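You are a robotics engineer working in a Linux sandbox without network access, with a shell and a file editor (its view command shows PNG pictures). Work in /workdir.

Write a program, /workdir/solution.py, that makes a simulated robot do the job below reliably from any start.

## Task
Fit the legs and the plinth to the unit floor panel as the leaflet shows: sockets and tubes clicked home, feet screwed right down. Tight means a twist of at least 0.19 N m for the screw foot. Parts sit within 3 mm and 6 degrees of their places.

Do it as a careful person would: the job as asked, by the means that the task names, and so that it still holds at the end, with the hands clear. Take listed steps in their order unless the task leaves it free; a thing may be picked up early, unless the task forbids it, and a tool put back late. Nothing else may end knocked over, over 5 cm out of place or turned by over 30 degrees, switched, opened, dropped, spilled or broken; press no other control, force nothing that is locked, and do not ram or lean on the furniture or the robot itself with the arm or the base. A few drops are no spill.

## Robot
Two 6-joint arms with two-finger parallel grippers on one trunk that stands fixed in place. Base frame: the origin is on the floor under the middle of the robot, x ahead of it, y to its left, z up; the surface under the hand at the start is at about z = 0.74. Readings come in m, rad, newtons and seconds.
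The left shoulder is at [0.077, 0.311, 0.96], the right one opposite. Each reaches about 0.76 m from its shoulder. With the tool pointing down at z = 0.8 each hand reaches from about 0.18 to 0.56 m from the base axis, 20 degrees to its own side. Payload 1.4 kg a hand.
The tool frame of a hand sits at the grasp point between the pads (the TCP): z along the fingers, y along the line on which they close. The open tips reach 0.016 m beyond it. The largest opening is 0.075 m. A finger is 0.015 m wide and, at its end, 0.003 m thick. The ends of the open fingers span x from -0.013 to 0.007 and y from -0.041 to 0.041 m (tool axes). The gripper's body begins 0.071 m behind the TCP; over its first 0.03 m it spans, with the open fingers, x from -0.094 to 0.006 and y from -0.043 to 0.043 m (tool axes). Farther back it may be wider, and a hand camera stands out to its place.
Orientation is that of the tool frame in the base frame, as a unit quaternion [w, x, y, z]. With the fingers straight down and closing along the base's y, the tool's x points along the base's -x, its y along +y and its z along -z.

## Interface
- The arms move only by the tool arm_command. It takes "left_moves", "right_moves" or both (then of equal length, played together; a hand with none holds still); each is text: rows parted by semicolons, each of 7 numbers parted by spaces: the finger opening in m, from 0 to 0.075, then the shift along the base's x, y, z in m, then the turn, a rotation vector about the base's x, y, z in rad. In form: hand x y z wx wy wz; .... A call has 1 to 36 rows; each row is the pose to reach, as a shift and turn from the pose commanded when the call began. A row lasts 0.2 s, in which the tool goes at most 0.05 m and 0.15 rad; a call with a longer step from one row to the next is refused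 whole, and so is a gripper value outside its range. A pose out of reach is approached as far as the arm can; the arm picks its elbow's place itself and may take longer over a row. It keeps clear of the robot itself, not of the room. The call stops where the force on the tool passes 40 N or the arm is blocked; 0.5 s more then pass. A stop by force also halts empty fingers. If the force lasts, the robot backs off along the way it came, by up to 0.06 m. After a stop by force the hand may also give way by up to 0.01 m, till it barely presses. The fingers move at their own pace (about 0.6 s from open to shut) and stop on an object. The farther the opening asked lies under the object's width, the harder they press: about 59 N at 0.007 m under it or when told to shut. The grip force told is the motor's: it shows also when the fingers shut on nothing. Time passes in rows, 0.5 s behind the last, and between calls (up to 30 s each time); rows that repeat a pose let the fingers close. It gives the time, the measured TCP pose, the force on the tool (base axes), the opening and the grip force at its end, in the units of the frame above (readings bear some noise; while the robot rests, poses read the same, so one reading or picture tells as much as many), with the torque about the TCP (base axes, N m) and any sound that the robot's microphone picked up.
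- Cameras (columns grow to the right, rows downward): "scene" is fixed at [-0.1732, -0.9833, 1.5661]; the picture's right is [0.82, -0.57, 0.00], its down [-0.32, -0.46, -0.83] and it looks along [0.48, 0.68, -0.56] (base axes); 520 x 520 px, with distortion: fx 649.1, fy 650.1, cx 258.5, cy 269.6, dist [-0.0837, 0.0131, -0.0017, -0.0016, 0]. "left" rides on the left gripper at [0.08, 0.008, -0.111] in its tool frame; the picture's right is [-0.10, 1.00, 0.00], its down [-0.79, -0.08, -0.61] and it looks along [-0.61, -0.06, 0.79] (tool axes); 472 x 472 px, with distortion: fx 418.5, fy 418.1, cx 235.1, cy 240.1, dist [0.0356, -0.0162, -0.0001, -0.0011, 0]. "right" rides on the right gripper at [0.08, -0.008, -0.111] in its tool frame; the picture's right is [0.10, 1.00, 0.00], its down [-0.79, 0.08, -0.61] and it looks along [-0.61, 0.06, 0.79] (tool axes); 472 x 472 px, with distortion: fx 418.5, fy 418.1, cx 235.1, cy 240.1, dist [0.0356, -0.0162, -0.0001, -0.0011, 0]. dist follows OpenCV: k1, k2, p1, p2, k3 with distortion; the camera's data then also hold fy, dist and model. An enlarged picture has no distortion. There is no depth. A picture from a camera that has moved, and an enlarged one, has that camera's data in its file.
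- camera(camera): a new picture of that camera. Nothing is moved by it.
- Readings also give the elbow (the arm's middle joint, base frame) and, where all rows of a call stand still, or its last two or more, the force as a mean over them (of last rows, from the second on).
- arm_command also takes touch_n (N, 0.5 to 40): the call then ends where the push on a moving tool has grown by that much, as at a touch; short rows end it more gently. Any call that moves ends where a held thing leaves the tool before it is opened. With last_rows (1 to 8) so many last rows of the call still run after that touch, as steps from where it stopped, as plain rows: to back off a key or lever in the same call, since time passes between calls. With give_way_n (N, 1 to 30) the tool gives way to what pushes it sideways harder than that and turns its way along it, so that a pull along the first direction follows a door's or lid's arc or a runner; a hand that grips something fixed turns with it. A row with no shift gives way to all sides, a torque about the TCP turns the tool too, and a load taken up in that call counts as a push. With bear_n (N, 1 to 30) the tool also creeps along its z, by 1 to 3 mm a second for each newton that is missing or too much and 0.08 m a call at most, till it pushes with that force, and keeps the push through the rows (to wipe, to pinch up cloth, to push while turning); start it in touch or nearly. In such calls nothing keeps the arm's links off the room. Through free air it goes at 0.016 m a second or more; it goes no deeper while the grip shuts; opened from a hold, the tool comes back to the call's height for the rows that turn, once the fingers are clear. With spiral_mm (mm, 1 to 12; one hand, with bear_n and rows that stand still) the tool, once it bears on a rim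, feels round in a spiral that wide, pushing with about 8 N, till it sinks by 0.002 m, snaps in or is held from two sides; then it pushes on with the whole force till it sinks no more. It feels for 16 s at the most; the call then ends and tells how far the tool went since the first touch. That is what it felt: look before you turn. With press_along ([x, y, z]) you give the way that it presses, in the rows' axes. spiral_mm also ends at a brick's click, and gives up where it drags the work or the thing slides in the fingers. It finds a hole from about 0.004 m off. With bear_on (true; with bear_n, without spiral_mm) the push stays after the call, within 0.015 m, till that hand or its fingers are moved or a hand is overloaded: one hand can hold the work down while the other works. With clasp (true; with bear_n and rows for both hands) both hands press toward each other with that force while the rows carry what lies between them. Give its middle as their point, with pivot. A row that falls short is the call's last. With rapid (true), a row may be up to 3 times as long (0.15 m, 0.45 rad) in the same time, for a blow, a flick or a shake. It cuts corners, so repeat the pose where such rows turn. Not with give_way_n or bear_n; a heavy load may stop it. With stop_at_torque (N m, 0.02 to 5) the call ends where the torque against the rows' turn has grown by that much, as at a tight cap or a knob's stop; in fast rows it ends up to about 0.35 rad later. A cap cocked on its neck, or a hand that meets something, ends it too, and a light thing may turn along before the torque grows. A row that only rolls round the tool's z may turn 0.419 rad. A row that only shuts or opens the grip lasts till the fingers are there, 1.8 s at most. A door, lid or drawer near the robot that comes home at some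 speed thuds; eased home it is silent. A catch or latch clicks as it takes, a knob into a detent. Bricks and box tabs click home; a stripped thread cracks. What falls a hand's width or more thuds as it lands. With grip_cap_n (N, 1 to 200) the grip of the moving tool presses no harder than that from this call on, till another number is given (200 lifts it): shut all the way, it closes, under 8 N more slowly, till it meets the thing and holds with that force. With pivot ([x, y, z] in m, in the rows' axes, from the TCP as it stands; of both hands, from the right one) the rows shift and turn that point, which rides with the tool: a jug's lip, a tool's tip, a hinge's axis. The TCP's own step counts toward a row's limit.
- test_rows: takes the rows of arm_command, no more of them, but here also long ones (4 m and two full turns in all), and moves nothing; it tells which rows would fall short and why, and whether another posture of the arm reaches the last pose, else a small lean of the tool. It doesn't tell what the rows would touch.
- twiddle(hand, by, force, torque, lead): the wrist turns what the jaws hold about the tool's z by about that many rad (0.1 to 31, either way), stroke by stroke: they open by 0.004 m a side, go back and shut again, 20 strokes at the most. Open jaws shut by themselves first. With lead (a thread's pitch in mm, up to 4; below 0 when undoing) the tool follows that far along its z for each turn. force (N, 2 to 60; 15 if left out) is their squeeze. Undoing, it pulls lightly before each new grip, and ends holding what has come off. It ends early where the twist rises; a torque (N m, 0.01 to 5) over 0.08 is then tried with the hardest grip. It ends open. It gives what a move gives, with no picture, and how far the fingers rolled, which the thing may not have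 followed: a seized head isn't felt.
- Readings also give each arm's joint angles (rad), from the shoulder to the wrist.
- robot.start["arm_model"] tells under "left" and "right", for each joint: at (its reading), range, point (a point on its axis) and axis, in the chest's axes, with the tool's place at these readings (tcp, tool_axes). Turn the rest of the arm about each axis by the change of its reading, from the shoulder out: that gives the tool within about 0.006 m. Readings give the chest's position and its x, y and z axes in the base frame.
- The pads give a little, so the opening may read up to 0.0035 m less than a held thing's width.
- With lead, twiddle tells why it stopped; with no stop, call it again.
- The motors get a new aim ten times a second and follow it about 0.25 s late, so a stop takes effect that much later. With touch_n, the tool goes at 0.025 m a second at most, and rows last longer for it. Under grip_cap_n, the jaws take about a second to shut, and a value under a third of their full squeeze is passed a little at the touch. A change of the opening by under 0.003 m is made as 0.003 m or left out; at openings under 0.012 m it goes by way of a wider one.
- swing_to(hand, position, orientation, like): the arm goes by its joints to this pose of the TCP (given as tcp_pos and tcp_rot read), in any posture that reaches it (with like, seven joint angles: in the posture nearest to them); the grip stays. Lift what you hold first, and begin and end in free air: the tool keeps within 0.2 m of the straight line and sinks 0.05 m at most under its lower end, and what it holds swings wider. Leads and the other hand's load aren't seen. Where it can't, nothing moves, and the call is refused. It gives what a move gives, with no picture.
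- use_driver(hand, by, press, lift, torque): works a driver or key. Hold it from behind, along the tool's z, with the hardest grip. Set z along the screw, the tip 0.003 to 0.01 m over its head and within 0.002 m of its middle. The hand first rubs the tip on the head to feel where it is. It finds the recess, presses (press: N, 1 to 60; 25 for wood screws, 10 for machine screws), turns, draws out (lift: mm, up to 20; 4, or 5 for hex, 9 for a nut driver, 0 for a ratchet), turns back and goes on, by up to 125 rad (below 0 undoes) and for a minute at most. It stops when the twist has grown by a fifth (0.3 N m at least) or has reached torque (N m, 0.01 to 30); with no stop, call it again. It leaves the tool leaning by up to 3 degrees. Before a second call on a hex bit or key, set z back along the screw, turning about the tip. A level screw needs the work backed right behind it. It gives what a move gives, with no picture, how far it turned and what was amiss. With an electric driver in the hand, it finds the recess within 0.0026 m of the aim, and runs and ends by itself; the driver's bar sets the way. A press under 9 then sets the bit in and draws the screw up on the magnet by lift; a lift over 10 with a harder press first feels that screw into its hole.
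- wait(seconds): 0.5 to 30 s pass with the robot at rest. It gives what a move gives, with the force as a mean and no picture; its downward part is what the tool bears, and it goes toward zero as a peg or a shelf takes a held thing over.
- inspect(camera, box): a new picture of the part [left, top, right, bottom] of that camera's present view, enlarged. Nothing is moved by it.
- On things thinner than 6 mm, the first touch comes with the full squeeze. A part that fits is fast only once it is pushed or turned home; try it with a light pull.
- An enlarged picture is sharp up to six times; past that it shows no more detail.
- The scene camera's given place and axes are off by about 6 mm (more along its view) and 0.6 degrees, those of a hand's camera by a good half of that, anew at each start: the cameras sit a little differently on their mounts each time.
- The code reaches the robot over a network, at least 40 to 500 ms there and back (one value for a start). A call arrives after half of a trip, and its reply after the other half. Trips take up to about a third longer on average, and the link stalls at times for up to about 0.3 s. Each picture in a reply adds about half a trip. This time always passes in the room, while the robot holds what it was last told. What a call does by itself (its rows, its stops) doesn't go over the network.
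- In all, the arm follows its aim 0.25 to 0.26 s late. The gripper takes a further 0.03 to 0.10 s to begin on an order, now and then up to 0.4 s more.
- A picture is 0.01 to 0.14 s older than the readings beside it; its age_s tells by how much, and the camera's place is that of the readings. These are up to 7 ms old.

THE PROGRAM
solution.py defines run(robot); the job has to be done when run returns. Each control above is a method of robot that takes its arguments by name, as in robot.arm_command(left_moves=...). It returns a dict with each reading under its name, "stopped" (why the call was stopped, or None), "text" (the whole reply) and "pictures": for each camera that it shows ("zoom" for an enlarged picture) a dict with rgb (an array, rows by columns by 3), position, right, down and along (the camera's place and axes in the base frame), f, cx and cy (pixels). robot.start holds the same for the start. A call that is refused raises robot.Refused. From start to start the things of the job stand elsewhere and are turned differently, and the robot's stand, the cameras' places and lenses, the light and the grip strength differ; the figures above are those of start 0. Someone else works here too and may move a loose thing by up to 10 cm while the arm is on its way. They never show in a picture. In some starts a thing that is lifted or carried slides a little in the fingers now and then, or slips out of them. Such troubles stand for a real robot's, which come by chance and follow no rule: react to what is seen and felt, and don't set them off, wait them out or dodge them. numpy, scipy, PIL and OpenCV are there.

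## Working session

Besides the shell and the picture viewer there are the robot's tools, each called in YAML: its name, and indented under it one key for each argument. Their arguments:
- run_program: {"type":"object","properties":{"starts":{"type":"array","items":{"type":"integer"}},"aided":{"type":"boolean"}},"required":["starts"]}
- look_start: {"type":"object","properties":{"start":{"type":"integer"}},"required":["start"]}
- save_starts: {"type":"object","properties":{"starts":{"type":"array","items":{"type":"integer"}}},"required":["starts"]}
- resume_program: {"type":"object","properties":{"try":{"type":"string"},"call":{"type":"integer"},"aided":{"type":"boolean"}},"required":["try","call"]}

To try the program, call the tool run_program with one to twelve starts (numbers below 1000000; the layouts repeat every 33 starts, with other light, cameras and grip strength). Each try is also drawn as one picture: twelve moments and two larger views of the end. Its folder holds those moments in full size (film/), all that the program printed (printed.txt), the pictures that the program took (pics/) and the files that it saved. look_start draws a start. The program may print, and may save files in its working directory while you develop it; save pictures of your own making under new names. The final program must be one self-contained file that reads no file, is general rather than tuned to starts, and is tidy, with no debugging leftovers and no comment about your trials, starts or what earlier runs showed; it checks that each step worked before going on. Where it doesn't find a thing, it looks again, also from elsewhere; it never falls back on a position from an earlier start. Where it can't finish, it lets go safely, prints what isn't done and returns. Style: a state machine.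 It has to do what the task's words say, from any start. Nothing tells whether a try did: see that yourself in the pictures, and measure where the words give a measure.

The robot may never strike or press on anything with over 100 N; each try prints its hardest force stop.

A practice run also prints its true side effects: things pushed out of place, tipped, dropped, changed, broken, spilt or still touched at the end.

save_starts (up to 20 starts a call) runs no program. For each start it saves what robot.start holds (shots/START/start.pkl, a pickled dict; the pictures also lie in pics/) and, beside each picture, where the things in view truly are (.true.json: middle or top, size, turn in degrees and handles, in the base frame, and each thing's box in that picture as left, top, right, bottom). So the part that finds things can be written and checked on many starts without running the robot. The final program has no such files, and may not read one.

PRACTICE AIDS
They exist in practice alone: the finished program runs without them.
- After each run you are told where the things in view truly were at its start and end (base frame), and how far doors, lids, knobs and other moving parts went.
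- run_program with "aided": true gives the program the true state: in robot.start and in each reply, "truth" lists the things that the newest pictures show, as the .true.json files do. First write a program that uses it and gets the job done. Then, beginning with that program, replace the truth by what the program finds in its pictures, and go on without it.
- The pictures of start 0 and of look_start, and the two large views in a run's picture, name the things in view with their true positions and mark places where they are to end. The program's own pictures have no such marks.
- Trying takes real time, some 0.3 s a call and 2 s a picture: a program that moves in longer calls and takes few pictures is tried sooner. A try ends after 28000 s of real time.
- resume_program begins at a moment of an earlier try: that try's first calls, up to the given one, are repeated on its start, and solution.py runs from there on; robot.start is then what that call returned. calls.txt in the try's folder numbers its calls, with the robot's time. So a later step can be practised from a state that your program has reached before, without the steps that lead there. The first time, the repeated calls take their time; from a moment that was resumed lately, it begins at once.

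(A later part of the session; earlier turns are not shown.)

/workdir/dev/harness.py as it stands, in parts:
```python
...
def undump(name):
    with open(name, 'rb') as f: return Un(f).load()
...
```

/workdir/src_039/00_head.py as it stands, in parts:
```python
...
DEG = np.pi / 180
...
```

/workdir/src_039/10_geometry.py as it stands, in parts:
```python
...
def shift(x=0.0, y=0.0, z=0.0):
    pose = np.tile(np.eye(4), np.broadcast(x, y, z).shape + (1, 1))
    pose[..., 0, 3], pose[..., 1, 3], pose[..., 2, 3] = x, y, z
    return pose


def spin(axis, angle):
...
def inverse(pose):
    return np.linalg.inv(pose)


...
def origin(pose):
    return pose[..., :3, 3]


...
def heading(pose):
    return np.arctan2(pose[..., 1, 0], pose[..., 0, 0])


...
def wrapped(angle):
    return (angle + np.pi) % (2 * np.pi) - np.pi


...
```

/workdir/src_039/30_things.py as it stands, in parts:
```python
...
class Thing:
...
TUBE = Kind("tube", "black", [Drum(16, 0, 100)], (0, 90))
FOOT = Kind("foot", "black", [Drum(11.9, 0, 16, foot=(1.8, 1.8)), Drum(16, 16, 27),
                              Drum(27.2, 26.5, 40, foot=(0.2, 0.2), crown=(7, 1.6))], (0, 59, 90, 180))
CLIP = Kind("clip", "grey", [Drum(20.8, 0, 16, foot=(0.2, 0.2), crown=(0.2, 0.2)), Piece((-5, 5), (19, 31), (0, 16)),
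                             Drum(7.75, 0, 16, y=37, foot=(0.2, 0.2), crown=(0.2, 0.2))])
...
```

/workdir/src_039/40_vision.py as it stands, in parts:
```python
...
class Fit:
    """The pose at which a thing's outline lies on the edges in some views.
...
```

View /tmp/a.png

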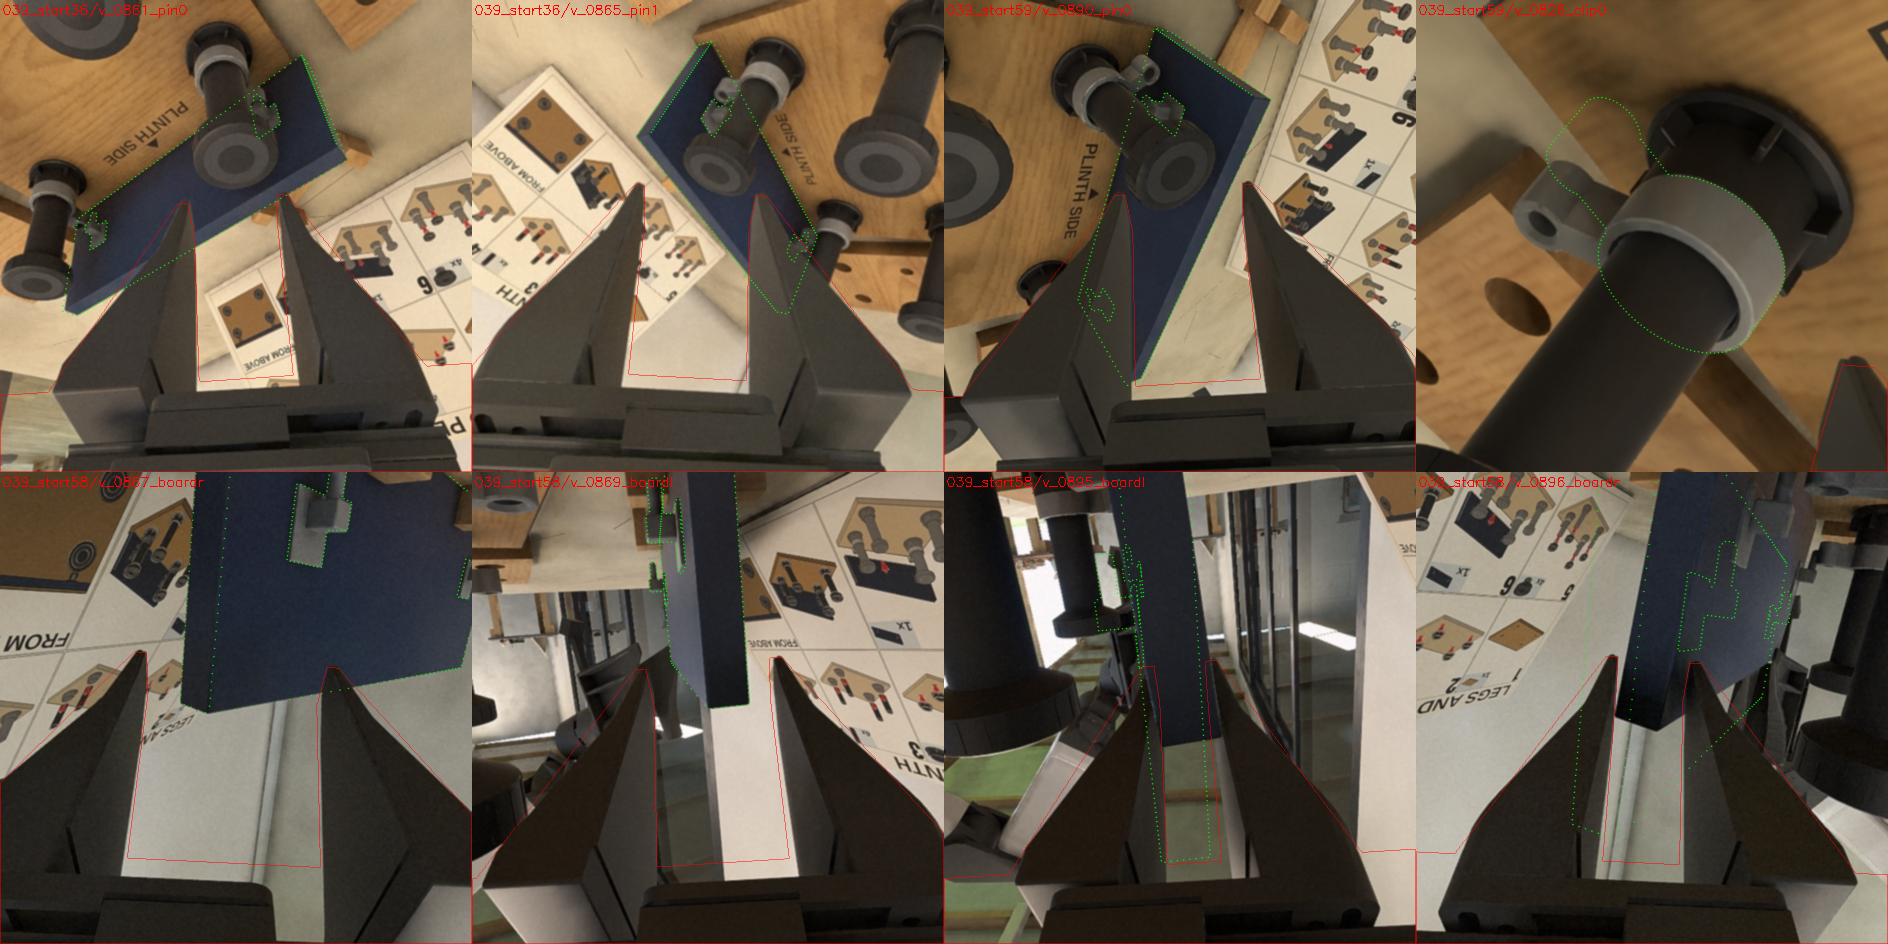

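```bash
cd /workdir && cat src/45_finding.py | sed -n 60,194p; cat dev/sv.py
```

```text
    shares = [view.would_show(view.pose, points, solid).mean() for view in views]
    chosen, rays = [], []
    for share, view in sorted(zip(shares, views), key=lambda pair: norm(middle - origin(pair[1].pose)) - 0.5 * pair[0]):
        ray = (middle - origin(view.pose)) / norm(middle - origin(view.pose))
        if len(chosen) < count and share > 0.4 and all(ray @ other < np.cos(8 * DEG) for other in rays):
            chosen, rays = chosen + [view], rays + [ray]
    return chosen


def floors_at(point, things):
    """The heights of what a thing near the point may lie on: the table, or the top of a board."""
    floors, inside = [], False
    for board in (thing for thing in things if thing.kind.tone == "wood"):
        beyond = past_edge(board, point)
        floors, inside = floors + [board.pose[2, 3]] * int(beyond < 0.01), inside or beyond < -0.02
    return floors + [TABLE] * (not inside)


def guesses(kind, point, floors):
    """The ways in which a thing of that kind may lie at the point, each as a list of its turns."""
    for floor, tilt in itertools.product(floors, kind.rests):
        turns = {PLINTH: range(-150, 30, 5), CLIP: range(0, 360, 15)}.get(kind, [0])
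        if tilt % 180:
            turns = range(0, 180, 12) if kind is TUBE else range(0, 360, 20)
        yield [Thing(kind, kind.resting(*point[:2], floor, turn * DEG, tilt * DEG)) for turn in turns]
        if floor > TABLE and not tilt and kind in (SOCKET, FOOT):
            yield [Thing(kind, kind.resting(*point[:2], floor - 2 * kind.pieces[0].half[2]))]


def freedom(thing, far=0.01):
    """How far a thing that lies still may be off its pose, for a Fit."""
    turns = thing.kind.tone != "black" or 0.2 < lean_of(thing.pose) < np.pi - 0.2
    return [far, far, far / 5 * (thing.kind is not TUBE), 0.015, 0.015, 0.12 * turns]


def agreement(thing, views, things, unseen=0.0):
    """The share of a thing's outline that lies on edges in the views, each of which may be a little off.

    unseen: the share that is presumed where the views show next to nothing of it.
    """
    fits = [Fit([view], thing.kind, thing.pose, [0.004, 0.004, 0.002] + [0.01] * 3, (14, 8, 4, 3),
                in_front(things, view, thing.middle)) for view in views]
    shown = sum(fit.shown for fit in fits)
    return (sum(fit.matched for fit in fits) + unseen * max(80 - shown, 0)) / max(shown, 80)


def identify(tone, point, views, things):
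    """The thing of that tone at the point, and how well it agrees with the views."""
    cell, _, kinds = SEARCHES[tone]
    views = best_views(views, point + cell * np.array(list(itertools.product((-6, 6), (-14, 0, 14), (0,)))), things)
    patch, layers = Map(cell, point[2], point, (48 * cell,) * 2), []
    for view in views:
        rgb, seen = patch.lay(view, in_front(things, view, point))
        layers.append(np.pad(seen * view.evidence(rgb, tone), 14).astype(np.float32))
    leeway = np.ones((2 * round(0.005 / cell) + 1,) * 2)

    def matched(guess):
        scores = 0.0
        for view, layer in zip(views, layers):
            stencil = patch.shadow(view, [guess]).astype(np.float32)
            if guess.kind is CLIP:
                stencil *= 1 - patch.shadow(view, [Thing(CLIP_HOLE, guess.pose)])
            slant = (view.pose[2, 3] - point[2]) / norm(origin(view.pose) - point)
            own = slant * cv2.matchTemplate(layer, stencil, cv2.TM_CCORR)
            scores = scores + 0.2 * own + 0.8 * cv2.dilate(own, leeway)
        by = (np.array(np.unravel_index(np.argmax(scores), scores.shape)) - 14) * cell
        return scores.max(), Thing(guess.kind, moved(guess.pose, (*by, 0)))

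    ranked = []
    for kind in kinds * (len(views) > 1):
        for turns in guesses(kind, point, floors_at(point, things)):
            ranked += sorted(map(matched, turns), key=lambda entry: -entry[0])[:1 + (len(kinds) == 1)]
    ranked.sort(key=lambda entry: -entry[0])
    best = (0.0, None)
    for score, thing in ranked[:5]:
        if score > max(0.85 * ranked[0][0], 30):
            near = [other for other in things if other.kind.tone == "black" and norm(other.middle - point) < 0.2]
            reaches = (40, 30, 20, 14, 10, 6) if thing.kind is PLINTH else (10, 6)
            thing.pose = Fit(views, thing.kind, thing.pose, freedom(thing, 4 * cell), reaches, near).pose
            best = max(best, (agreement(thing, views, things) * score / ranked[0][0], thing), key=lambda b: b[0])
    return best


def overlaps(thing, things):
    points = place(thing.pose, np.array([piece.centre for piece in thing.kind.pieces]))
    return any(piece.distance(place(inverse(other.pose), points)).min() < 0.006
               for other in things if other.kind.tone in ("black", "grey", "navy") for piece in other.kind.pieces)


def find_things(views, area, known, wanted, former, doubtful):
    """The things in an area (middle and half size) beside the known ones; wanted: at most so many of each kind.

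    Of the former things, those that still show in their places are kept; one at the doubtful point must show clearly.
    """
    found = []

    def lacking(kind):
        return wanted[kind] > sum(thing.kind is kind for thing in found)

    def admit(quality, thing, least):
        if quality > least and lacking(thing.kind) and not overlaps(thing, known + found):
            found.append(thing)

    qualities = [agreement(thing, best_views(views, place(thing.pose, thing.kind.skin), known), known, 0.4)
                 * (0.6 if doubtful is not None and norm(thing.middle - doubtful) < 0.04 else 1) for thing in former]
    say("  former", [(thing.kind.name, round(q, 2)) for q, thing in zip(qualities, former)])  # dev
    for quality, thing in zip(qualities, former):
        admit(quality, thing, 0.55)
    for tone, (_, _, kinds) in SEARCHES.items():
        for least in (0.75, 0.6, 0.3 if tone == "navy" else 0.42):
            for point in spots_of(tone, views, area, known + found)[:24] if any(map(lacking, kinds)) else ():
                if any(map(lacking, kinds)) and not overlaps(Thing(CLIP_HOLE, shift(*point - 0.015 * UP)), known + found):
                    admit(*identify(tone, point, views, known + found), least)
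    for quality, thing in zip(qualities, former):
        admit(quality, thing, 0.22)
    return found


def tell_ends(tube, views, things):
    """Votes on which end of the tube is the open one, dark inside. Returns whether its pose had to be reversed."""
    inside = 0.004 * np.column_stack(grid(range(-2, 3), range(-2, 3), [0]))
    for view, (sign, length) in itertools.product(views, ((1, 0.1), (-1, 0.0))):
        end = origin(tube.pose @ shift(z=length))
        ray = origin(view.pose) - end
        facing = sign * ray @ axis_of(tube.pose, "z") / norm(ray)
        if facing > 0.3 and view.would_show(view.pose, end[None], things)[0]:
            fit = Fit([view], TUBE, tube.pose, [0.004, 0.004, 0.002, 0.02, 0.02, 0.02], (14, 8, 4, 2))
            light = view.tones(view.sample(view.project(place(fit.pose @ shift(z=length), inside))[None]))[0]
            darkness = np.clip((0.13 - np.percentile(light, 30)) / 0.04, -0.5, 1)
            tube.vote += sign * darkness * facing / norm(ray) * (fit.share > 0.5)
    say("  ends", tube.middle.round(2), round(tube.vote, 1))  # dev
    reversed_ = tube.vote < 0
    if reversed_:
        tube.pose, tube.vote = tube.pose @ shift(z=0.1) @ spin("x", np.pi), -tube.vote
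    return reversed_
# sv.py survey.pkl... : redo the finding
exec(open('/workdir/dev/lib.py').read())
for f in sys.argv[1:]:
    views,area,known,wanted,found=undump(f)
    known=[t for t in known if t not in found]
    new=find_things(views,area,known,wanted,[],None)
    print(f[5:],len(views),'wanted',sum(wanted.values()),'before',len(found),'now',len(new),[(t.middle.round(3),round(heading(t.pose)/DEG)) for t in new if t.kind is PLINTH])
```

```bash
cd /workdir && sed -n '/^class Fit/,/^def best_fit/p' src/40_vision.py | head -75; cat > /tmp/r.py <<'E'
exec(open('/workdir/dev/lib.py').read())
import re,time
for f in sorted(glob.glob('/workdir/runs/03[6-9]*/v_*_clip?.pkl')):
    v,(c,)=undump(f); ring=c.pose
    others=[Thing(TUBE,ring@shift(z=-0.0192)),Thing(FOOT,ring@shift(z=0.0648))]
    turns=np.r_[0,np.arange(-180,180,8)]; t=time.time()
    fits=[Fit([v],CLIP,ring@spin('z',t*DEG),[0.0005]*3+[0,0,0.05],(10,6,3,2),others,origin(ring)) for t in turns]
    m=np.array([f.matched for f in fits]); b=fits[np.argmax(m+4*(turns==0))]
    print(f[14:-4],round(heading(inverse(ring)@b.pose)/DEG),b.matched,round(b.share,2),'median',np.median(m),'second',m[np.abs(wrapped(turns*DEG-heading(inverse(ring)@b.pose)))>.4].max(),round(time.time()-t,1))
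E
python3 /tmp/r.py
```

```text
class Fit:
    """The pose at which a thing's outline lies on the edges in some views.

    spread: how far the start pose may be off, as shifts along and turns about the base's axes at the pivot.
    share: how much of the outline in sight lies on edges. doubt: the covariance of the pivot's place.
    """

    def __init__(self, views, kind, start, spread, reaches=(12, 6, 3, 2), others=(), pivot=None):
        pivot = Thing(kind, start).middle if pivot is None else pivot
        spread, twist = np.array(spread, float), np.zeros(6)
        masks = [view.hidden(others) for view in views]
        self.pose, self.matched, self.share, self.information = start, 0, 0.0, np.zeros((6, 6))
        for reach in reaches:
            slopes, misses, shown = [np.zeros((0, 6))], [np.zeros(0)], 0
            for view, mask in zip(views, masks):
                points, normals, tones = view.outline(kind, self.pose)
                if len(points):
                    points = place(self.pose, points)
                    offsets, found, visible = view.edges(view.project(points), normals, tones, reach, mask)
                    slopes.append(self.slopes(view, points, normals, pivot + twist[:3])[found])
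                    misses.append(offsets[found])
                    shown += visible.sum()
            slopes, misses, step = np.vstack(slopes) * spread, np.concatenate(misses), np.zeros(6)
            scale = 0.3 + reach / 6
            for _ in range(4):
                weights = 0.25 / (scale ** 2 + (misses - slopes @ step) ** 2)
                normal = slopes.T @ (slopes * weights[:, None])
                step = np.linalg.solve(normal + np.eye(6), slopes.T @ (weights * misses) - twist / (spread + 1e-12))
            self.pose = twisted(self.pose, step * spread, pivot + twist[:3])
            twist += step * spread
            self.matched = int(np.sum(np.abs(misses - slopes @ step) < 1.2))
            self.share, self.shown = self.matched / max(shown, 20), shown
            self.information = normal / (np.outer(spread, spread) + 1e-24)
            self.doubt = (np.linalg.inv(normal + np.eye(6)) * np.outer(spread, spread))[:3, :3]

    @staticmethod
    def slopes(view, points, normals, pivot):
        """How far the points move along their normals in the picture, for each part of a twist."""
        seen = (points - origin(view.pose)) @ view.pose[:3, :3]
        push = np.c_[normals, -np.sum(normals * seen[:, :2], 1) / seen[:, 2]] * view.focal / seen[:, 2:]
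        push = push @ view.pose[:3, :3].T
        return np.c_[push, np.cross(points - pivot, push)]


def best_fit(views, kind, start, spread, others=(), pivot=None):
036_start31/v_1068_clip0 0 84 0.77 median 30.5 second 42 0.3
036_start31/v_1072_clip1 0 74 0.69 median 14.5 second 24 0.3
037_start31/v_1068_clip0 0 95 0.86 median 33.0 second 46 0.3
037_start31/v_1072_clip1 0 75 0.69 median 16.0 second 27 0.3
037_start31/v_1139_clip0 0 48 0.45 median 18.5 second 26 0.3
037_start31/v_1143_clip1 0 54 0.48 median 20.5 second 31 0.3
038_start31/v_1068_clip0 0 96 0.88 median 32.0 second 41 0.3
038_start31/v_1072_clip1 0 70 0.64 median 15.0 second 25 0.3
039_start36/v_0798_clip0 0 59 0.53 median 32.5 second 45 0.3
039_start36/v_0802_clip1 0 53 0.49 median 22.0 second 25 0.3
039_start48/v_0961_clip0 0 87 0.78 median 31.5 second 45 0.3
039_start48/v_0965_clip1 0 88 0.79 median 28.5 second 41 0.3
039_start52/v_1093_clip0 0 95 0.86 median 38.0 second 48 0.3
039_start52/v_1097_clip1 0 86 0.77 median 19.0 second 32 0.3
039_start58/v_0857_clip0 0 98 0.87 median 35.0 second 44 0.3
039_start58/v_0861_clip1 0 84 0.75 median 21.5 second 34 0.3
039_start58/v_1040_clip0 58 80 0.75 median 43.0 second 60 0.3
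039_start58/v_1044_clip1 0 66 0.69 median 7.0 second 19 0.3
039_start59/v_0826_clip0 42 67 0.64 median 28.5 second 39 0.3
039_start59/v_0830_clip1 0 89 0.79 median 33.5 second 51 0.3
039_start62/v_0989_clip0 0 94 0.87 median 30.5 second 36 0.2
039_start62/v_0993_clip1 0 88 0.79 median 25.0 second 37 0.3
039_start65/v_1008_clip0 0 80 0.75 median 30.0 second 37 0.3
039_start65/v_1012_clip1 1 74 0.73 median 26.0 second 44 0.3
```

```bash
cd /workdir && wc src/* && cp -r src src_043 && cat src/80_plinth.py
```

```text
    21     80    575 src/00_head.py
    93    338   2610 src/10_geometry.py
   195   1153   9303 src/20_arm.py
    87    678   5122 src/30_things.py
   286   2088  17117 src/40_vision.py
   194   1407  10742 src/45_finding.py
   134    910   7158 src/50_planner.py
   169   1343   9525 src/55_grips.py
   201   1179  10700 src/60_rig.py
    81    546   4489 src/65_calibration.py
   128    717   6052 src/70_handling.py
   189   1246  11151 src/72_fitting.py
    92    639   4947 src/75_screwing.py
   382   2601  21524 src/80_plinth.py
   203    923   9432 src/90_job.py
  2455  15848 130447 total
# ---------------------------------------------------------------- hanging the plinth

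PINS = np.array([(-0.105, -0.0095, 0.0263), (0.105, -0.0095, 0.0263)])
PIN_DEPTH = 0.0137
PLINTH_WEIGHT = 3.5
PINCH, ASKEW = 12, 38 * DEG
PLINTH_SKIN = np.column_stack(grid(np.linspace(-0.15, 0.15, 31), (0, 0.016), (0.003, 0.03, 0.06, 0.12)))
EYE = np.array([(0, 0.037, 0.016)])
LEG = Kind("leg", "black", SOCKET.pieces[1:] + [Drum(16, 40, 116), Drum(27.2, 115.3, 128.8, foot=(0.2, 0.2), crown=(7, 1.6))])


def sight_plinth(rig, view, start, pivot):
    """The Fit of the plinth from among starts around a pose."""
    shifts = np.column_stack(grid((0, -0.01, 0.01), (0, -0.004, 0.004, -0.008, 0.008), (0, -0.005, 0.005)))
    others = [leg for leg in rig.fitted() if norm(leg.middle - origin(view.pose)) < norm(pivot - origin(view.pose)) + 0.2]
    fits = [Fit([view], PLINTH, start @ shift(*by), [0.004] * 3 + [0.015] * 3, (8, 5, 3, 2), others, pivot) for by in shifts]
    fit = max(fits, key=lambda fit: fit.matched - (norm(between(start, fit.pose)[:3]) / 0.004) ** 2)
    say("  board", view.arm.name, (between(start, fit.pose) * 1e3).round(0), fit.matched, round(fit.share, 2))  # dev
    keep("board" + view.arm.name[0], view, [Thing(PLINTH, fit.pose)])  # dev
    return fit


def sight_leg(rig, views, hole):
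    """The Fit of the leg at that hole."""
    base, clip = rig.seat(SOCKET, hole), rig.fitted(CLIP, hole)[0]
    others = [part for part in rig.fitted() if part.seat[1] != hole and part.seat[1] > 1] + [clip]
    leg = best_fit(views, LEG, base, [0.003, 0.003, 0.002, 0.008, 0.008, 0], others, place(clip.pose, EYE)[0])
    say("  leg", hole, (between(base, leg.pose) * 1e3).round(1), leg.matched, round(leg.share, 2))  # dev
    keep(f"leg{hole}", views[0], [Thing(LEG, leg.pose)])  # dev
    return leg


def peer_at_clip(rig, hole):
    """A close picture of the clip at that hole."""
    around = np.column_stack(grid((-0.012, 0.012), (0.03, 0.042), (0.005, 0.02, 0.035)))
    return rig.peer(place(rig.seat(CLIP, hole), np.vstack([around, [(0, 0, 0.115), (0, -0.035, -0.02)]])), (0.2, 0.3))


def sight_clip(rig, hole):
    """Takes the turn of the clip at that hole from a close look."""
    view, clip = peer_at_clip(rig, hole), rig.fitted(CLIP, hole)[0]
    views = [view, rig.look(view.arm, clip.middle, 0.11)]
    leg = sight_leg(rig, views, hole)
    if leg.share < 0.35:
        raise Setback("the legs are not where they were")
    ring = leg.pose @ inverse(rig.seat(SOCKET, hole)) @ clip.pose
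    fits = [Fit(views[1:], CLIP, ring @ spin("z", turn * DEG), [0.0005] * 3 + [0, 0, 0.05], (10, 6, 3, 2),
                rig.fitted(TUBE) + rig.fitted(FOOT), origin(ring)) for turn in (0, -6, 6, -12, 12, -20, 20, -30, 30)]
    turned = max(fits, key=lambda fit: fit.matched + 4 * (fit is fits[0]))
    if turned.share > 0.25:
        clip.pose = clip.pose @ spin("z", heading(inverse(ring) @ turned.pose))
    say("  clip", hole, round(heading(inverse(rig.seat(CLIP, hole)) @ clip.pose) / DEG, 1), round(turned.share, 2), [fit.matched for fit in fits])  # dev
    keep(f"clip{hole}", views[1], [Thing(CLIP, turned.pose)])  # dev
    verdict(rig, view.arm, clip)  # dev


def look_at_plinth(rig, plinth):
    """Takes the plinth's pose from a wide view."""
    points = place(plinth.pose, np.column_stack(grid(np.linspace(-0.16, 0.16, 7), (-0.02,), (0.01, 0.06, 0.13))))
    relocate(rig, rig.peer(points, (0.3, 0.42), axis_of(plinth.pose, "y")), plinth)


def peer_at_end(rig, hole):
    """A close picture of the leg at that hole, with the plinth's face and end behind it."""
    points = np.array([(0.15, -0.003, z) for z in (0.01, 0.05, 0.09, 0.12)] + [(0.13, -0.003, 0.003), (0.12, -0.003, 0.12),
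                      (0.105, -0.0465, 0.135), (0.105, -0.08, 0.005), (0.135, -0.0465, 0.005)]) * (2 * hole - 1, 1, 1)
    return rig.peer(place(rig.seat(PLINTH, 0), points), (0.22, 0.34), axis_of(rig.panel.pose, "y"))


def pin_miss(rig, view, hole, plinth):
    """How far the pin at that hole is off its place, along the panel's axes, if the plinth stands on the panel."""
    leg = sight_leg(rig, [view], hole)
    seat = leg.pose @ shift(*-HOLES[hole]) @ PLINTH_SEAT
    start = seat @ shift(*place(inverse(rig.seat(PLINTH, 0)), origin(plinth.pose)[None])[0] * (1, 1, 0))
    board = best_fit([view], PLINTH, start, [0.002, 0.002, 0, 0.006, 0.006, 0.006], rig.fitted(), place(start, PINS)[hole])
    miss = (place(inverse(seat) @ board.pose, PINS) - PINS)[hole]
    say("  pin", hole, view.arm.name, (miss * 1e3).round(1), (between(seat, board.pose)[3:] / DEG).round(1), board.matched, round(board.share, 2))  # dev
    keep(f"pin{hole}", view, [Thing(PLINTH, board.pose)])  # dev
    verdict(rig, view.arm, Thing(PLINTH, rig.seat(PLINTH, 0)))  # dev
    if min(leg.share, board.share) < 0.35:
        raise Setback("the plinth is not at its seat", plinth.middle)
    plinth.pose = rig.seat(PLINTH, 0) @ shift(*miss)
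    return miss


def pinch(skew, shallower=0.0):
    """For fingers askew on an end of the plinth: how far they reach past its corner, how much of its length lies
    between them, and their width."""
    overlap = 0.021 - 0.007 * skew - shallower
    bite = (overlap + 0.016 * np.sin(skew)) / np.cos(skew)
    return overlap, bite, 0.016 * np.cos(skew) + bite * np.sin(skew)


def skew_of(grip):
    return np.arcsin(min(abs(grip[0, 1]), 0.9))


def grips_at_end(side):
    """Grips on one end of the plinth, by styles and skews, with their widths and drawbacks. Askew, a hand reaches farther."""
    heights, tilts = (column[:, None] for column in grid([0.07, 0.08, 0.09, 0.105, 0.118], np.arange(40, 90, 4) * DEG))
    skews = np.arange(0, 61, 5) * DEG + 0 * tilts
    overlap, bite, widths = pinch(skews)
    poses = (shift(side * (0.15 - bite / 2), 0.008, heights) @ spin("z", np.pi / 2 + side * (np.pi / 2 - skews))
             @ shift(overlap / 2) @ pointing(0, tilts) @ shift(0.011, 0, -0.0165))
    return poses, widths, 2.5 * skews ** 2 + 30 * np.maximum(heights - 0.105, 0)


def grips_on_top(places=(0,), drawback=2):
    places, turns, tilts = (column[:, None] for column in grid(places, [0, np.pi], np.arange(-20, 61, 5) * DEG))
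    poses = shift(places, 0.008, 0.104) @ pointing(turns, tilts) @ shift(*-PAD)
    return poses, np.full(tilts.shape, 0.016), drawback + tilts ** 2 / 2


def blindness(arm, grips):
    """The share of the nearest pin and leg that lies outside the picture of a hand with these grips."""
    points = np.array([(0.105, -0.0095, z) for z in (0.015, 0.03, 0.05)] + [(0.105, y, 0.05) for y in (-0.03, -0.05, -0.07)])
    seen = place(inverse(grips @ arm.mount), points * (-arm.side, 1, 1))
    return np.mean(np.any(np.abs(seen[..., :2]) > 0.54 * seen[..., 2:], -1), -1)


def easiest_hold(arm, family, start, way, end, things):
    """The cost of the easiest grip of a family, that grip at each pose of the way, and its width at the start.

    Where one skew does not suit both the start and the end, the hand swivels on the plinth as it goes.
    """
    poses, spans, drawbacks = family
    taking, leaving = (drawbacks + effort(arm, pose @ poses, 0.0, things + [Thing(PLINTH, pose)], spans + 0.014, 0, 0.6)
                       for pose in (start, end))
    swivels = np.abs(np.subtract.outer(*[np.arange(poses.shape[1])] * 2))
    costs = taking[:, :, None] + (leaving + 2 * blindness(arm, poses) * swivels.any())[:, None] + 0.3 * swivels + (swivels > 0)
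    for best in np.argsort(costs, None)[:min(np.isfinite(costs).sum(), 200)]:
        style, first, last = np.unravel_index(best, costs.shape)
        grips = blend(poses[style, first], poses[style, last], np.linspace(0, 1, len(way)))
        joints, room = arm.solve(way @ grips)
        if room.min() > 0.02 and clearance(arm, joints, things, spans[style, first]).min() > 0.002:
            return costs.flat[best], grips, spans[style, first]
    return np.inf, None, None


def plinth_room(poses, things):
    """How far the plinth keeps from the things at each pose."""
    return room_around(place(poses, np.vstack([PLINTH_SKIN, BRACKETS.corners[::4]])), 0, things)


def plinth_way(start, end, things):
    """Poses that lead from over one pose of the plinth to over another, as low as the things allow."""
    for height in (TABLE + 0.055, TABLE + 0.17):
        first, last = (moved(pose, (height - pose[2, 3]) * UP) for pose in (start, end))
        way = np.concatenate([first[None], glide(first, last, 0.02)])
        if plinth_room(way, [thing for thing in things if thing.kind is FOOT]).min() > 0.003:
            break
    return way


class Carry:
    """The easiest way for one of the teams of hands to bring the plinth from one pose to another, and the doing of it.

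    grips: each hand's pose on the plinth. trim: by how much the hands are told to go beyond, so that they get there.
    """

    def __init__(self, rig, start, end, final=False, teams=None):
        self.rig, self.goal, self.final, self.trim = rig, end, final, np.zeros(6)
        things = [thing for thing in rig.things if thing.kind is not PLINTH]
        self.way = end[None] if teams else plinth_way(start, end @ shift(y=0.012 * final), things)
        right, left = rig.arms
        options = [{arm: easiest_hold(arm, family, start, self.way, end, things) for arm, family in team.items()} for team in
                   teams or ({right: grips_at_end(1), left: grips_at_end(-1)}, {right: grips_on_top()}, {left: grips_on_top()})]
        costs = [sum(hold[0] for hold in option.values()) for option in options]
        self.cost, self.holds = min(costs), options[np.argmin(costs)]
        self.plinth, self.grips = None, {}

    @property
    def pose(self):
        """Where the hands have the plinth."""
        marks = 0.03 * np.vstack([np.eye(3), -np.eye(3)])
        own, now = (place(np.array(tools), marks).reshape(-1, 3)
                    for tools in (list(self.grips.values()), [arm.tool for arm in self.grips]))
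        pose = shift(*now.mean(0))
        pose[:3, :3] = Rotation.align_vectors(now - now.mean(0), own - own.mean(0))[0].as_matrix()
        return pose @ shift(*-own.mean(0))

    def know(self, pose):
        self.plinth.pose = pose
        self.grips = {arm: inverse(pose) @ arm.tool for arm in self.holds}

    def go(self, *poses, step=0.012, bearing=PLINTH_WEIGHT, shove=0.0, grips=None):
        """Takes the plinth straight from pose to pose, bearing so much of its weight, shoving it lengthwise and
        swivelling to other grips.

        So that it is not squeezed out, hands that sit askew press toward each other and shut only so far.
        """
        path = np.vstack([glide(start, end, step) for start, end in zip((self.pose,) + poses, poses)])
        path = np.array([twisted(pose, self.trim, origin(pose)) for pose in path])
        before, self.grips = self.grips, grips or self.grips
        clasp = PINCH * max(np.sin(max(map(skew_of, self.grips.values()))) - 0.35, 0) * (len(self.grips) > 1)
        for arm, grip in self.grips.items():
            if arm.load:
                arm.opening = pinch(skew_of(grip), 0.007)[2] * (skew_of(grip) > ASKEW)
            lengthwise = (shove - clasp * np.sign(grip[0, 3])) * axis_of(path[-1], "x")
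            arm.push = np.r_[bearing / len(self.grips) * UP + lengthwise, 0, 0, 0]
        shares = np.linspace(0, 1, len(path) + 1)[1:]
        self.rig.move({arm: arm.solve(path @ blend(before[arm], grip, shares))[0] for arm, grip in self.grips.items()})
        self.plinth.pose = self.pose

    def settle(self, pose, within=0.0012):
        """Takes the plinth to the pose and nudges it until it is there."""
        self.go(pose, step=0.006)
        for _ in range(3):
            say("  settle", (between(pose, self.pose) * 1e3).round(1), [round(arm.width, 4) for arm in self.grips])  # dev
            if norm(place(pose, PINS) - place(self.pose, PINS)).max() < within:
                break
            self.trim = np.clip(self.trim + 0.7 * between(self.pose, pose), *np.outer((-1, 1), [0.03] * 3 + [0.1] * 3))
            self.go(pose)

    def grasp(self, plinth, squeeze):
        rig, self.plinth, tools = self.rig, plinth, {}
        for arm in rig.arms:
            rig.park(arm)
        for arm, (_, grips, width) in self.holds.items():
            arm.opening, tool = min(width + 0.022, OPEN), plinth.pose @ grips[0]
            rig.travel(arm, arm.solve(way_out(tool, 0)[1])[0], alone=False)
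            view = rig.look(arm)
            fit = sight_plinth(rig, view, plinth.pose, origin(tool))
            if fit.share < 0.4:
                raise Setback("the plinth is not where it was", plinth.middle)
            tools[arm] = moved(tool, origin(fit.pose @ grips[0]) - origin(tool))
        for arm, tool in tools.items():
            rig.slide(arm, way_out(tool, 0)[1], tool, step=0.008)
            arm.push = np.zeros(6)
            rig.settle(arm, tool, 0.002)
        rig.set_jaws({arm: width * (skew_of(grips[0]) > ASKEW) for arm, (_, grips, width) in self.holds.items()}, grip_cap_n=squeeze)
        say("  shut", [(round(arm.width, 4), round(float(self.holds[arm][2]), 4), (between(tools[arm], arm.tool) * 1e3).round(0)) for arm in tools])  # dev
        self.know(plinth.pose)
        if any(not max(0.012, self.holds[arm][2] - 0.012) < arm.width < self.holds[arm][2] + 0.01 for arm in tools):
            self.let_go()
            raise Setback("the plinth was missed", plinth.middle)
        self.go(plinth.pose, bearing=0)
        say("  clasped", [(round(arm.width, 4), (between(tools[arm], arm.tool) * 1e3).round(0)) for arm in tools])  # dev
        for arm in tools:
            arm.load, arm.held_width = Thing(PLINTH, inverse(self.grips[arm])), 0.016

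    def take(self, plinth):
        start = plinth.pose
        self.grasp(plinth, PINCH if len(self.holds) > 1 else 200)
        self.go(start)
        verdict(self.rig, self.rig.arms[0], Thing(PLINTH, self.pose))  # dev
        self.go(moved(start, 0.015 * UP), self.way[0], step=0.006)
        for k, pose in enumerate(self.way[1:]):
            self.go(pose, step=0.008, grips={arm: grips[k + 1] @ inverse(grips[k]) @ self.grips[arm]
                                             for arm, (_, grips, _) in self.holds.items()})
            say("  carried", [round(arm.width, 4) for arm in self.grips], (between(pose, self.pose) * 1e3).round(0))  # dev
            if len(self.holds) > 1: verdict(self.rig, self.rig.arms[0], Thing(PLINTH, self.pose))  # dev

    def let_go(self):
        for arm in self.grips:
            arm.load, arm.push = None, np.zeros(6)
        self.rig.move({arm: arm.joints for arm in self.grips})
        self.rig.set_jaws({arm: min(max(arm.width, 0.016) + 0.016, OPEN) for arm in self.grips}, grip_cap_n=200)
        for arm in self.grips:
            arm.push = None
            self.rig.slide(arm, way_out(arm.tool, 0)[1], step=0.008)

    def look(self):
        """Takes from a picture of each pin how the hands have the plinth. Returns the holes, views and Fits that showed it."""
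        rig, start, seen = self.rig, self.pose, []
        for hole in (0, 1):
            view = rig.look(rig.arms[1 - hole]) if len(self.grips) > 1 else peer_at_clip(rig, hole)
            board = sight_plinth(rig, view, start, place(start, PINS)[hole])
            if board.share > 0.4:
                seen.append((hole, view, board))
        if not seen:
            raise Setback("the plinth has shifted in the fingers", self.plinth.middle)
        self.know(blend(seen[0][2].pose, seen[-1][2].pose, [0.5])[0])
        return seen

    def lower(self, rest):
        self.settle(moved(rest, (self.pose[2, 3] - rest[2, 3]) * UP), 0.003)
        self.settle(moved(rest, 0.008 * UP), 0.002)
        self.go(moved(rest, -0.003 * UP), step=0.004, bearing=0)
        self.plinth.pose = moved(rest, (origin(self.pose) - origin(rest)) * (1, 1, 0))
        self.let_go()

    def set_down(self):
        if len(self.grips) > 1:
            self.look()
        self.lower(self.goal)

    def sight(self):
        """Looks at both pins and legs. Returns the mouths of the eyes, as the hands' readings have them."""
        rig, seen = self.rig, self.look()
        eyes = np.array([place(rig.fitted(CLIP, hole)[0].pose, EYE)[0] for hole in (0, 1)])
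        slopes = self.goal[:3, :3] @ np.eye(5)[[(0, 1, 2), (0, 3, 4)],]
        normal, pull = np.eye(5) / 0.005 ** 2, np.zeros(5)
        for hole, view, board in seen:
            leg, ray = sight_leg(rig, [view], hole), unit(eyes[hole] - origin(view.pose))
            if leg.share > 0.35:
                miss = (place(leg.pose @ inverse(rig.seat(SOCKET, hole)), eyes) - eyes
                        - place(board.pose, PINS) + place(self.pose, PINS))[hole]
                weight = slopes[hole].T @ inverse(board.doubt + leg.doubt + np.eye(3) * 0.0004 ** 2 + np.outer(ray, ray) * 0.002 ** 2)
                normal, pull = normal + weight @ slopes[hole], pull + weight @ miss
        say("  eyes", (np.linalg.solve(normal, pull) * 1e3).round(1), (np.sqrt(np.diag(inverse(normal))) * 1e3).round(1), "pins off", (((place(self.pose, PINS) - eyes - slopes @ np.linalg.solve(normal, pull)) @ self.goal[:3, :3]) * 1e3).round(1).tolist())  # dev
        verdict(rig, seen[0][1].arm, Thing(PLINTH, rig.seat(PLINTH, 0)))  # dev
        return eyes + slopes @ np.linalg.solve(normal, pull)

    def over(self, points, offsets):
        """The upright pose that has the pins at the points, each off by so much along the panel's axes."""
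        first, second = points + np.array(offsets) @ self.goal[:3, :3].T
        along = unit(second - first)
        return (shift(*(first + second) / 2) @ spin("z", np.arctan2(along[1], along[0])) @ spin("y", -np.arcsin(along[2]))
                @ shift(*-PINS.mean(0)))

    def hang(self):
        """Dabs each pin on its eye until it sinks in, then stands the plinth on the panel."""
        self.settle(moved(self.goal @ shift(y=0.012), (PIN_DEPTH + HOVER + 0.005) * UP), 0.003)
        eyes, offsets = self.sight(), np.zeros((2, 3))
        sunk, searches = np.zeros(2, bool), [Search(0.0018, 0.002) for _ in PINS]
        for attempt in range(16):
            lead, apart = int(sunk[0]), (eyes[1] - eyes[0]) @ self.goal[:3, 0] - norm(PINS[1] - PINS[0])
            offsets[lead, :2] = searches[lead].best()
            offsets[1 - lead, 0] = offsets[lead, 0] + apart * (2 * lead - 1)
            offsets[:, 2] = np.where(sunk, -0.008, 0.007)
            if attempt % 4 == 0 and not sunk.any():
                self.settle(self.over(eyes, offsets + (0, 0.003, 0)), 0.003)
                eyes = self.sight()
            self.settle(self.over(eyes, offsets))
            offsets[:, 2] = -0.011
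            self.go(self.over(eyes, offsets), step=0.004, bearing=PLINTH_WEIGHT / 2)
            misses = (place(self.pose, PINS) - eyes) @ self.goal[:3, :3]
            sunk = misses[:, 2] < -0.0055
            say("  peck", lead, (searches[lead].best() * 1e3).round(1), (misses * 1e3).round(1).tolist(), sunk)  # dev
            offsets[:, :2] = misses[:, :2]
            if sunk.all():
                offsets[:, 2] = -PIN_DEPTH - 0.003
                self.go(self.over(eyes, offsets), step=0.004, bearing=0)
                self.plinth.pose = self.goal
                return self.let_go()
            if not sunk[lead]:
                searches[lead].misses.append(misses[lead, :2])
            offsets[:, 2] = np.where(sunk, -0.008, 0.007)
            self.go(self.over(eyes, offsets), step=0.005)
        self.go(self.over(eyes, [(0, 0, HOVER)] * 2), step=0.005)
        raise Setback("the plinth's pins did not go in")


def plan_carry(rig, plinth):
    """The first Carry toward the plinth's seat: straight there, or to a rest between the legs for a new grip."""
    seat = rig.seat(PLINTH, 0)
    direct = Carry(rig, plinth.pose, seat, True)
    ways = [(direct.cost, direct)]
    x, y, turns = grid((-0.03, 0.03), (-0.05, 0, 0.05), np.arange(-120, -59, 15) * DEG)
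    rests = rig.panel.pose @ shift(x, y) @ spin("z", turns)
    for rest in rests[plinth_room(moved(rests, 0.005 * UP), rig.fitted()) > 0.007] if direct.cost == np.inf else ():
        first = Carry(rig, plinth.pose, rest)
        if first.cost < np.inf:
            ways.append((first.cost + Carry(rig, rest, seat, True).cost, first))
    cost, carry = min(ways, key=lambda way: way[0])
    if cost == np.inf:
        raise Setback("the plinth cannot be brought to its seat")
    return carry


def set_straight(rig, plinth):
    """Slides the hung plinth lengthwise with one hand, while the other watches an end."""
    families = (grips_on_top((-0.05, 0, 0.05), 0), grips_at_end(1), grips_at_end(-1))
    carry = Carry(rig, plinth.pose, plinth.pose, teams=[{arm: grips} for arm in rig.arms for grips in families])
    if carry.cost == np.inf:
        raise Setback("the plinth cannot be reached")
    holder, = carry.holds
    say("  STRAIGHT", describe(carry))  # dev
    carry.grasp(plinth, PINCH)
    try:
        hole = int(np.argmax(norm(place(plinth.pose, PINS) - (origin(holder.tool) + holder.base) / 2)))
        view, target = peer_at_end(rig, hole), carry.pose
        for _ in range(10):
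            aside = pin_miss(rig, view, hole, plinth)[0]
            if abs(aside) < 0.0008:
                break
            target = target @ shift(-np.clip(0.7 * aside, -0.003, 0.003))
            carry.go(target, step=0.001, bearing=0, shove=-np.sign(aside))
            view = rig.look(view.arm)
    finally:
        carry.let_go()
```

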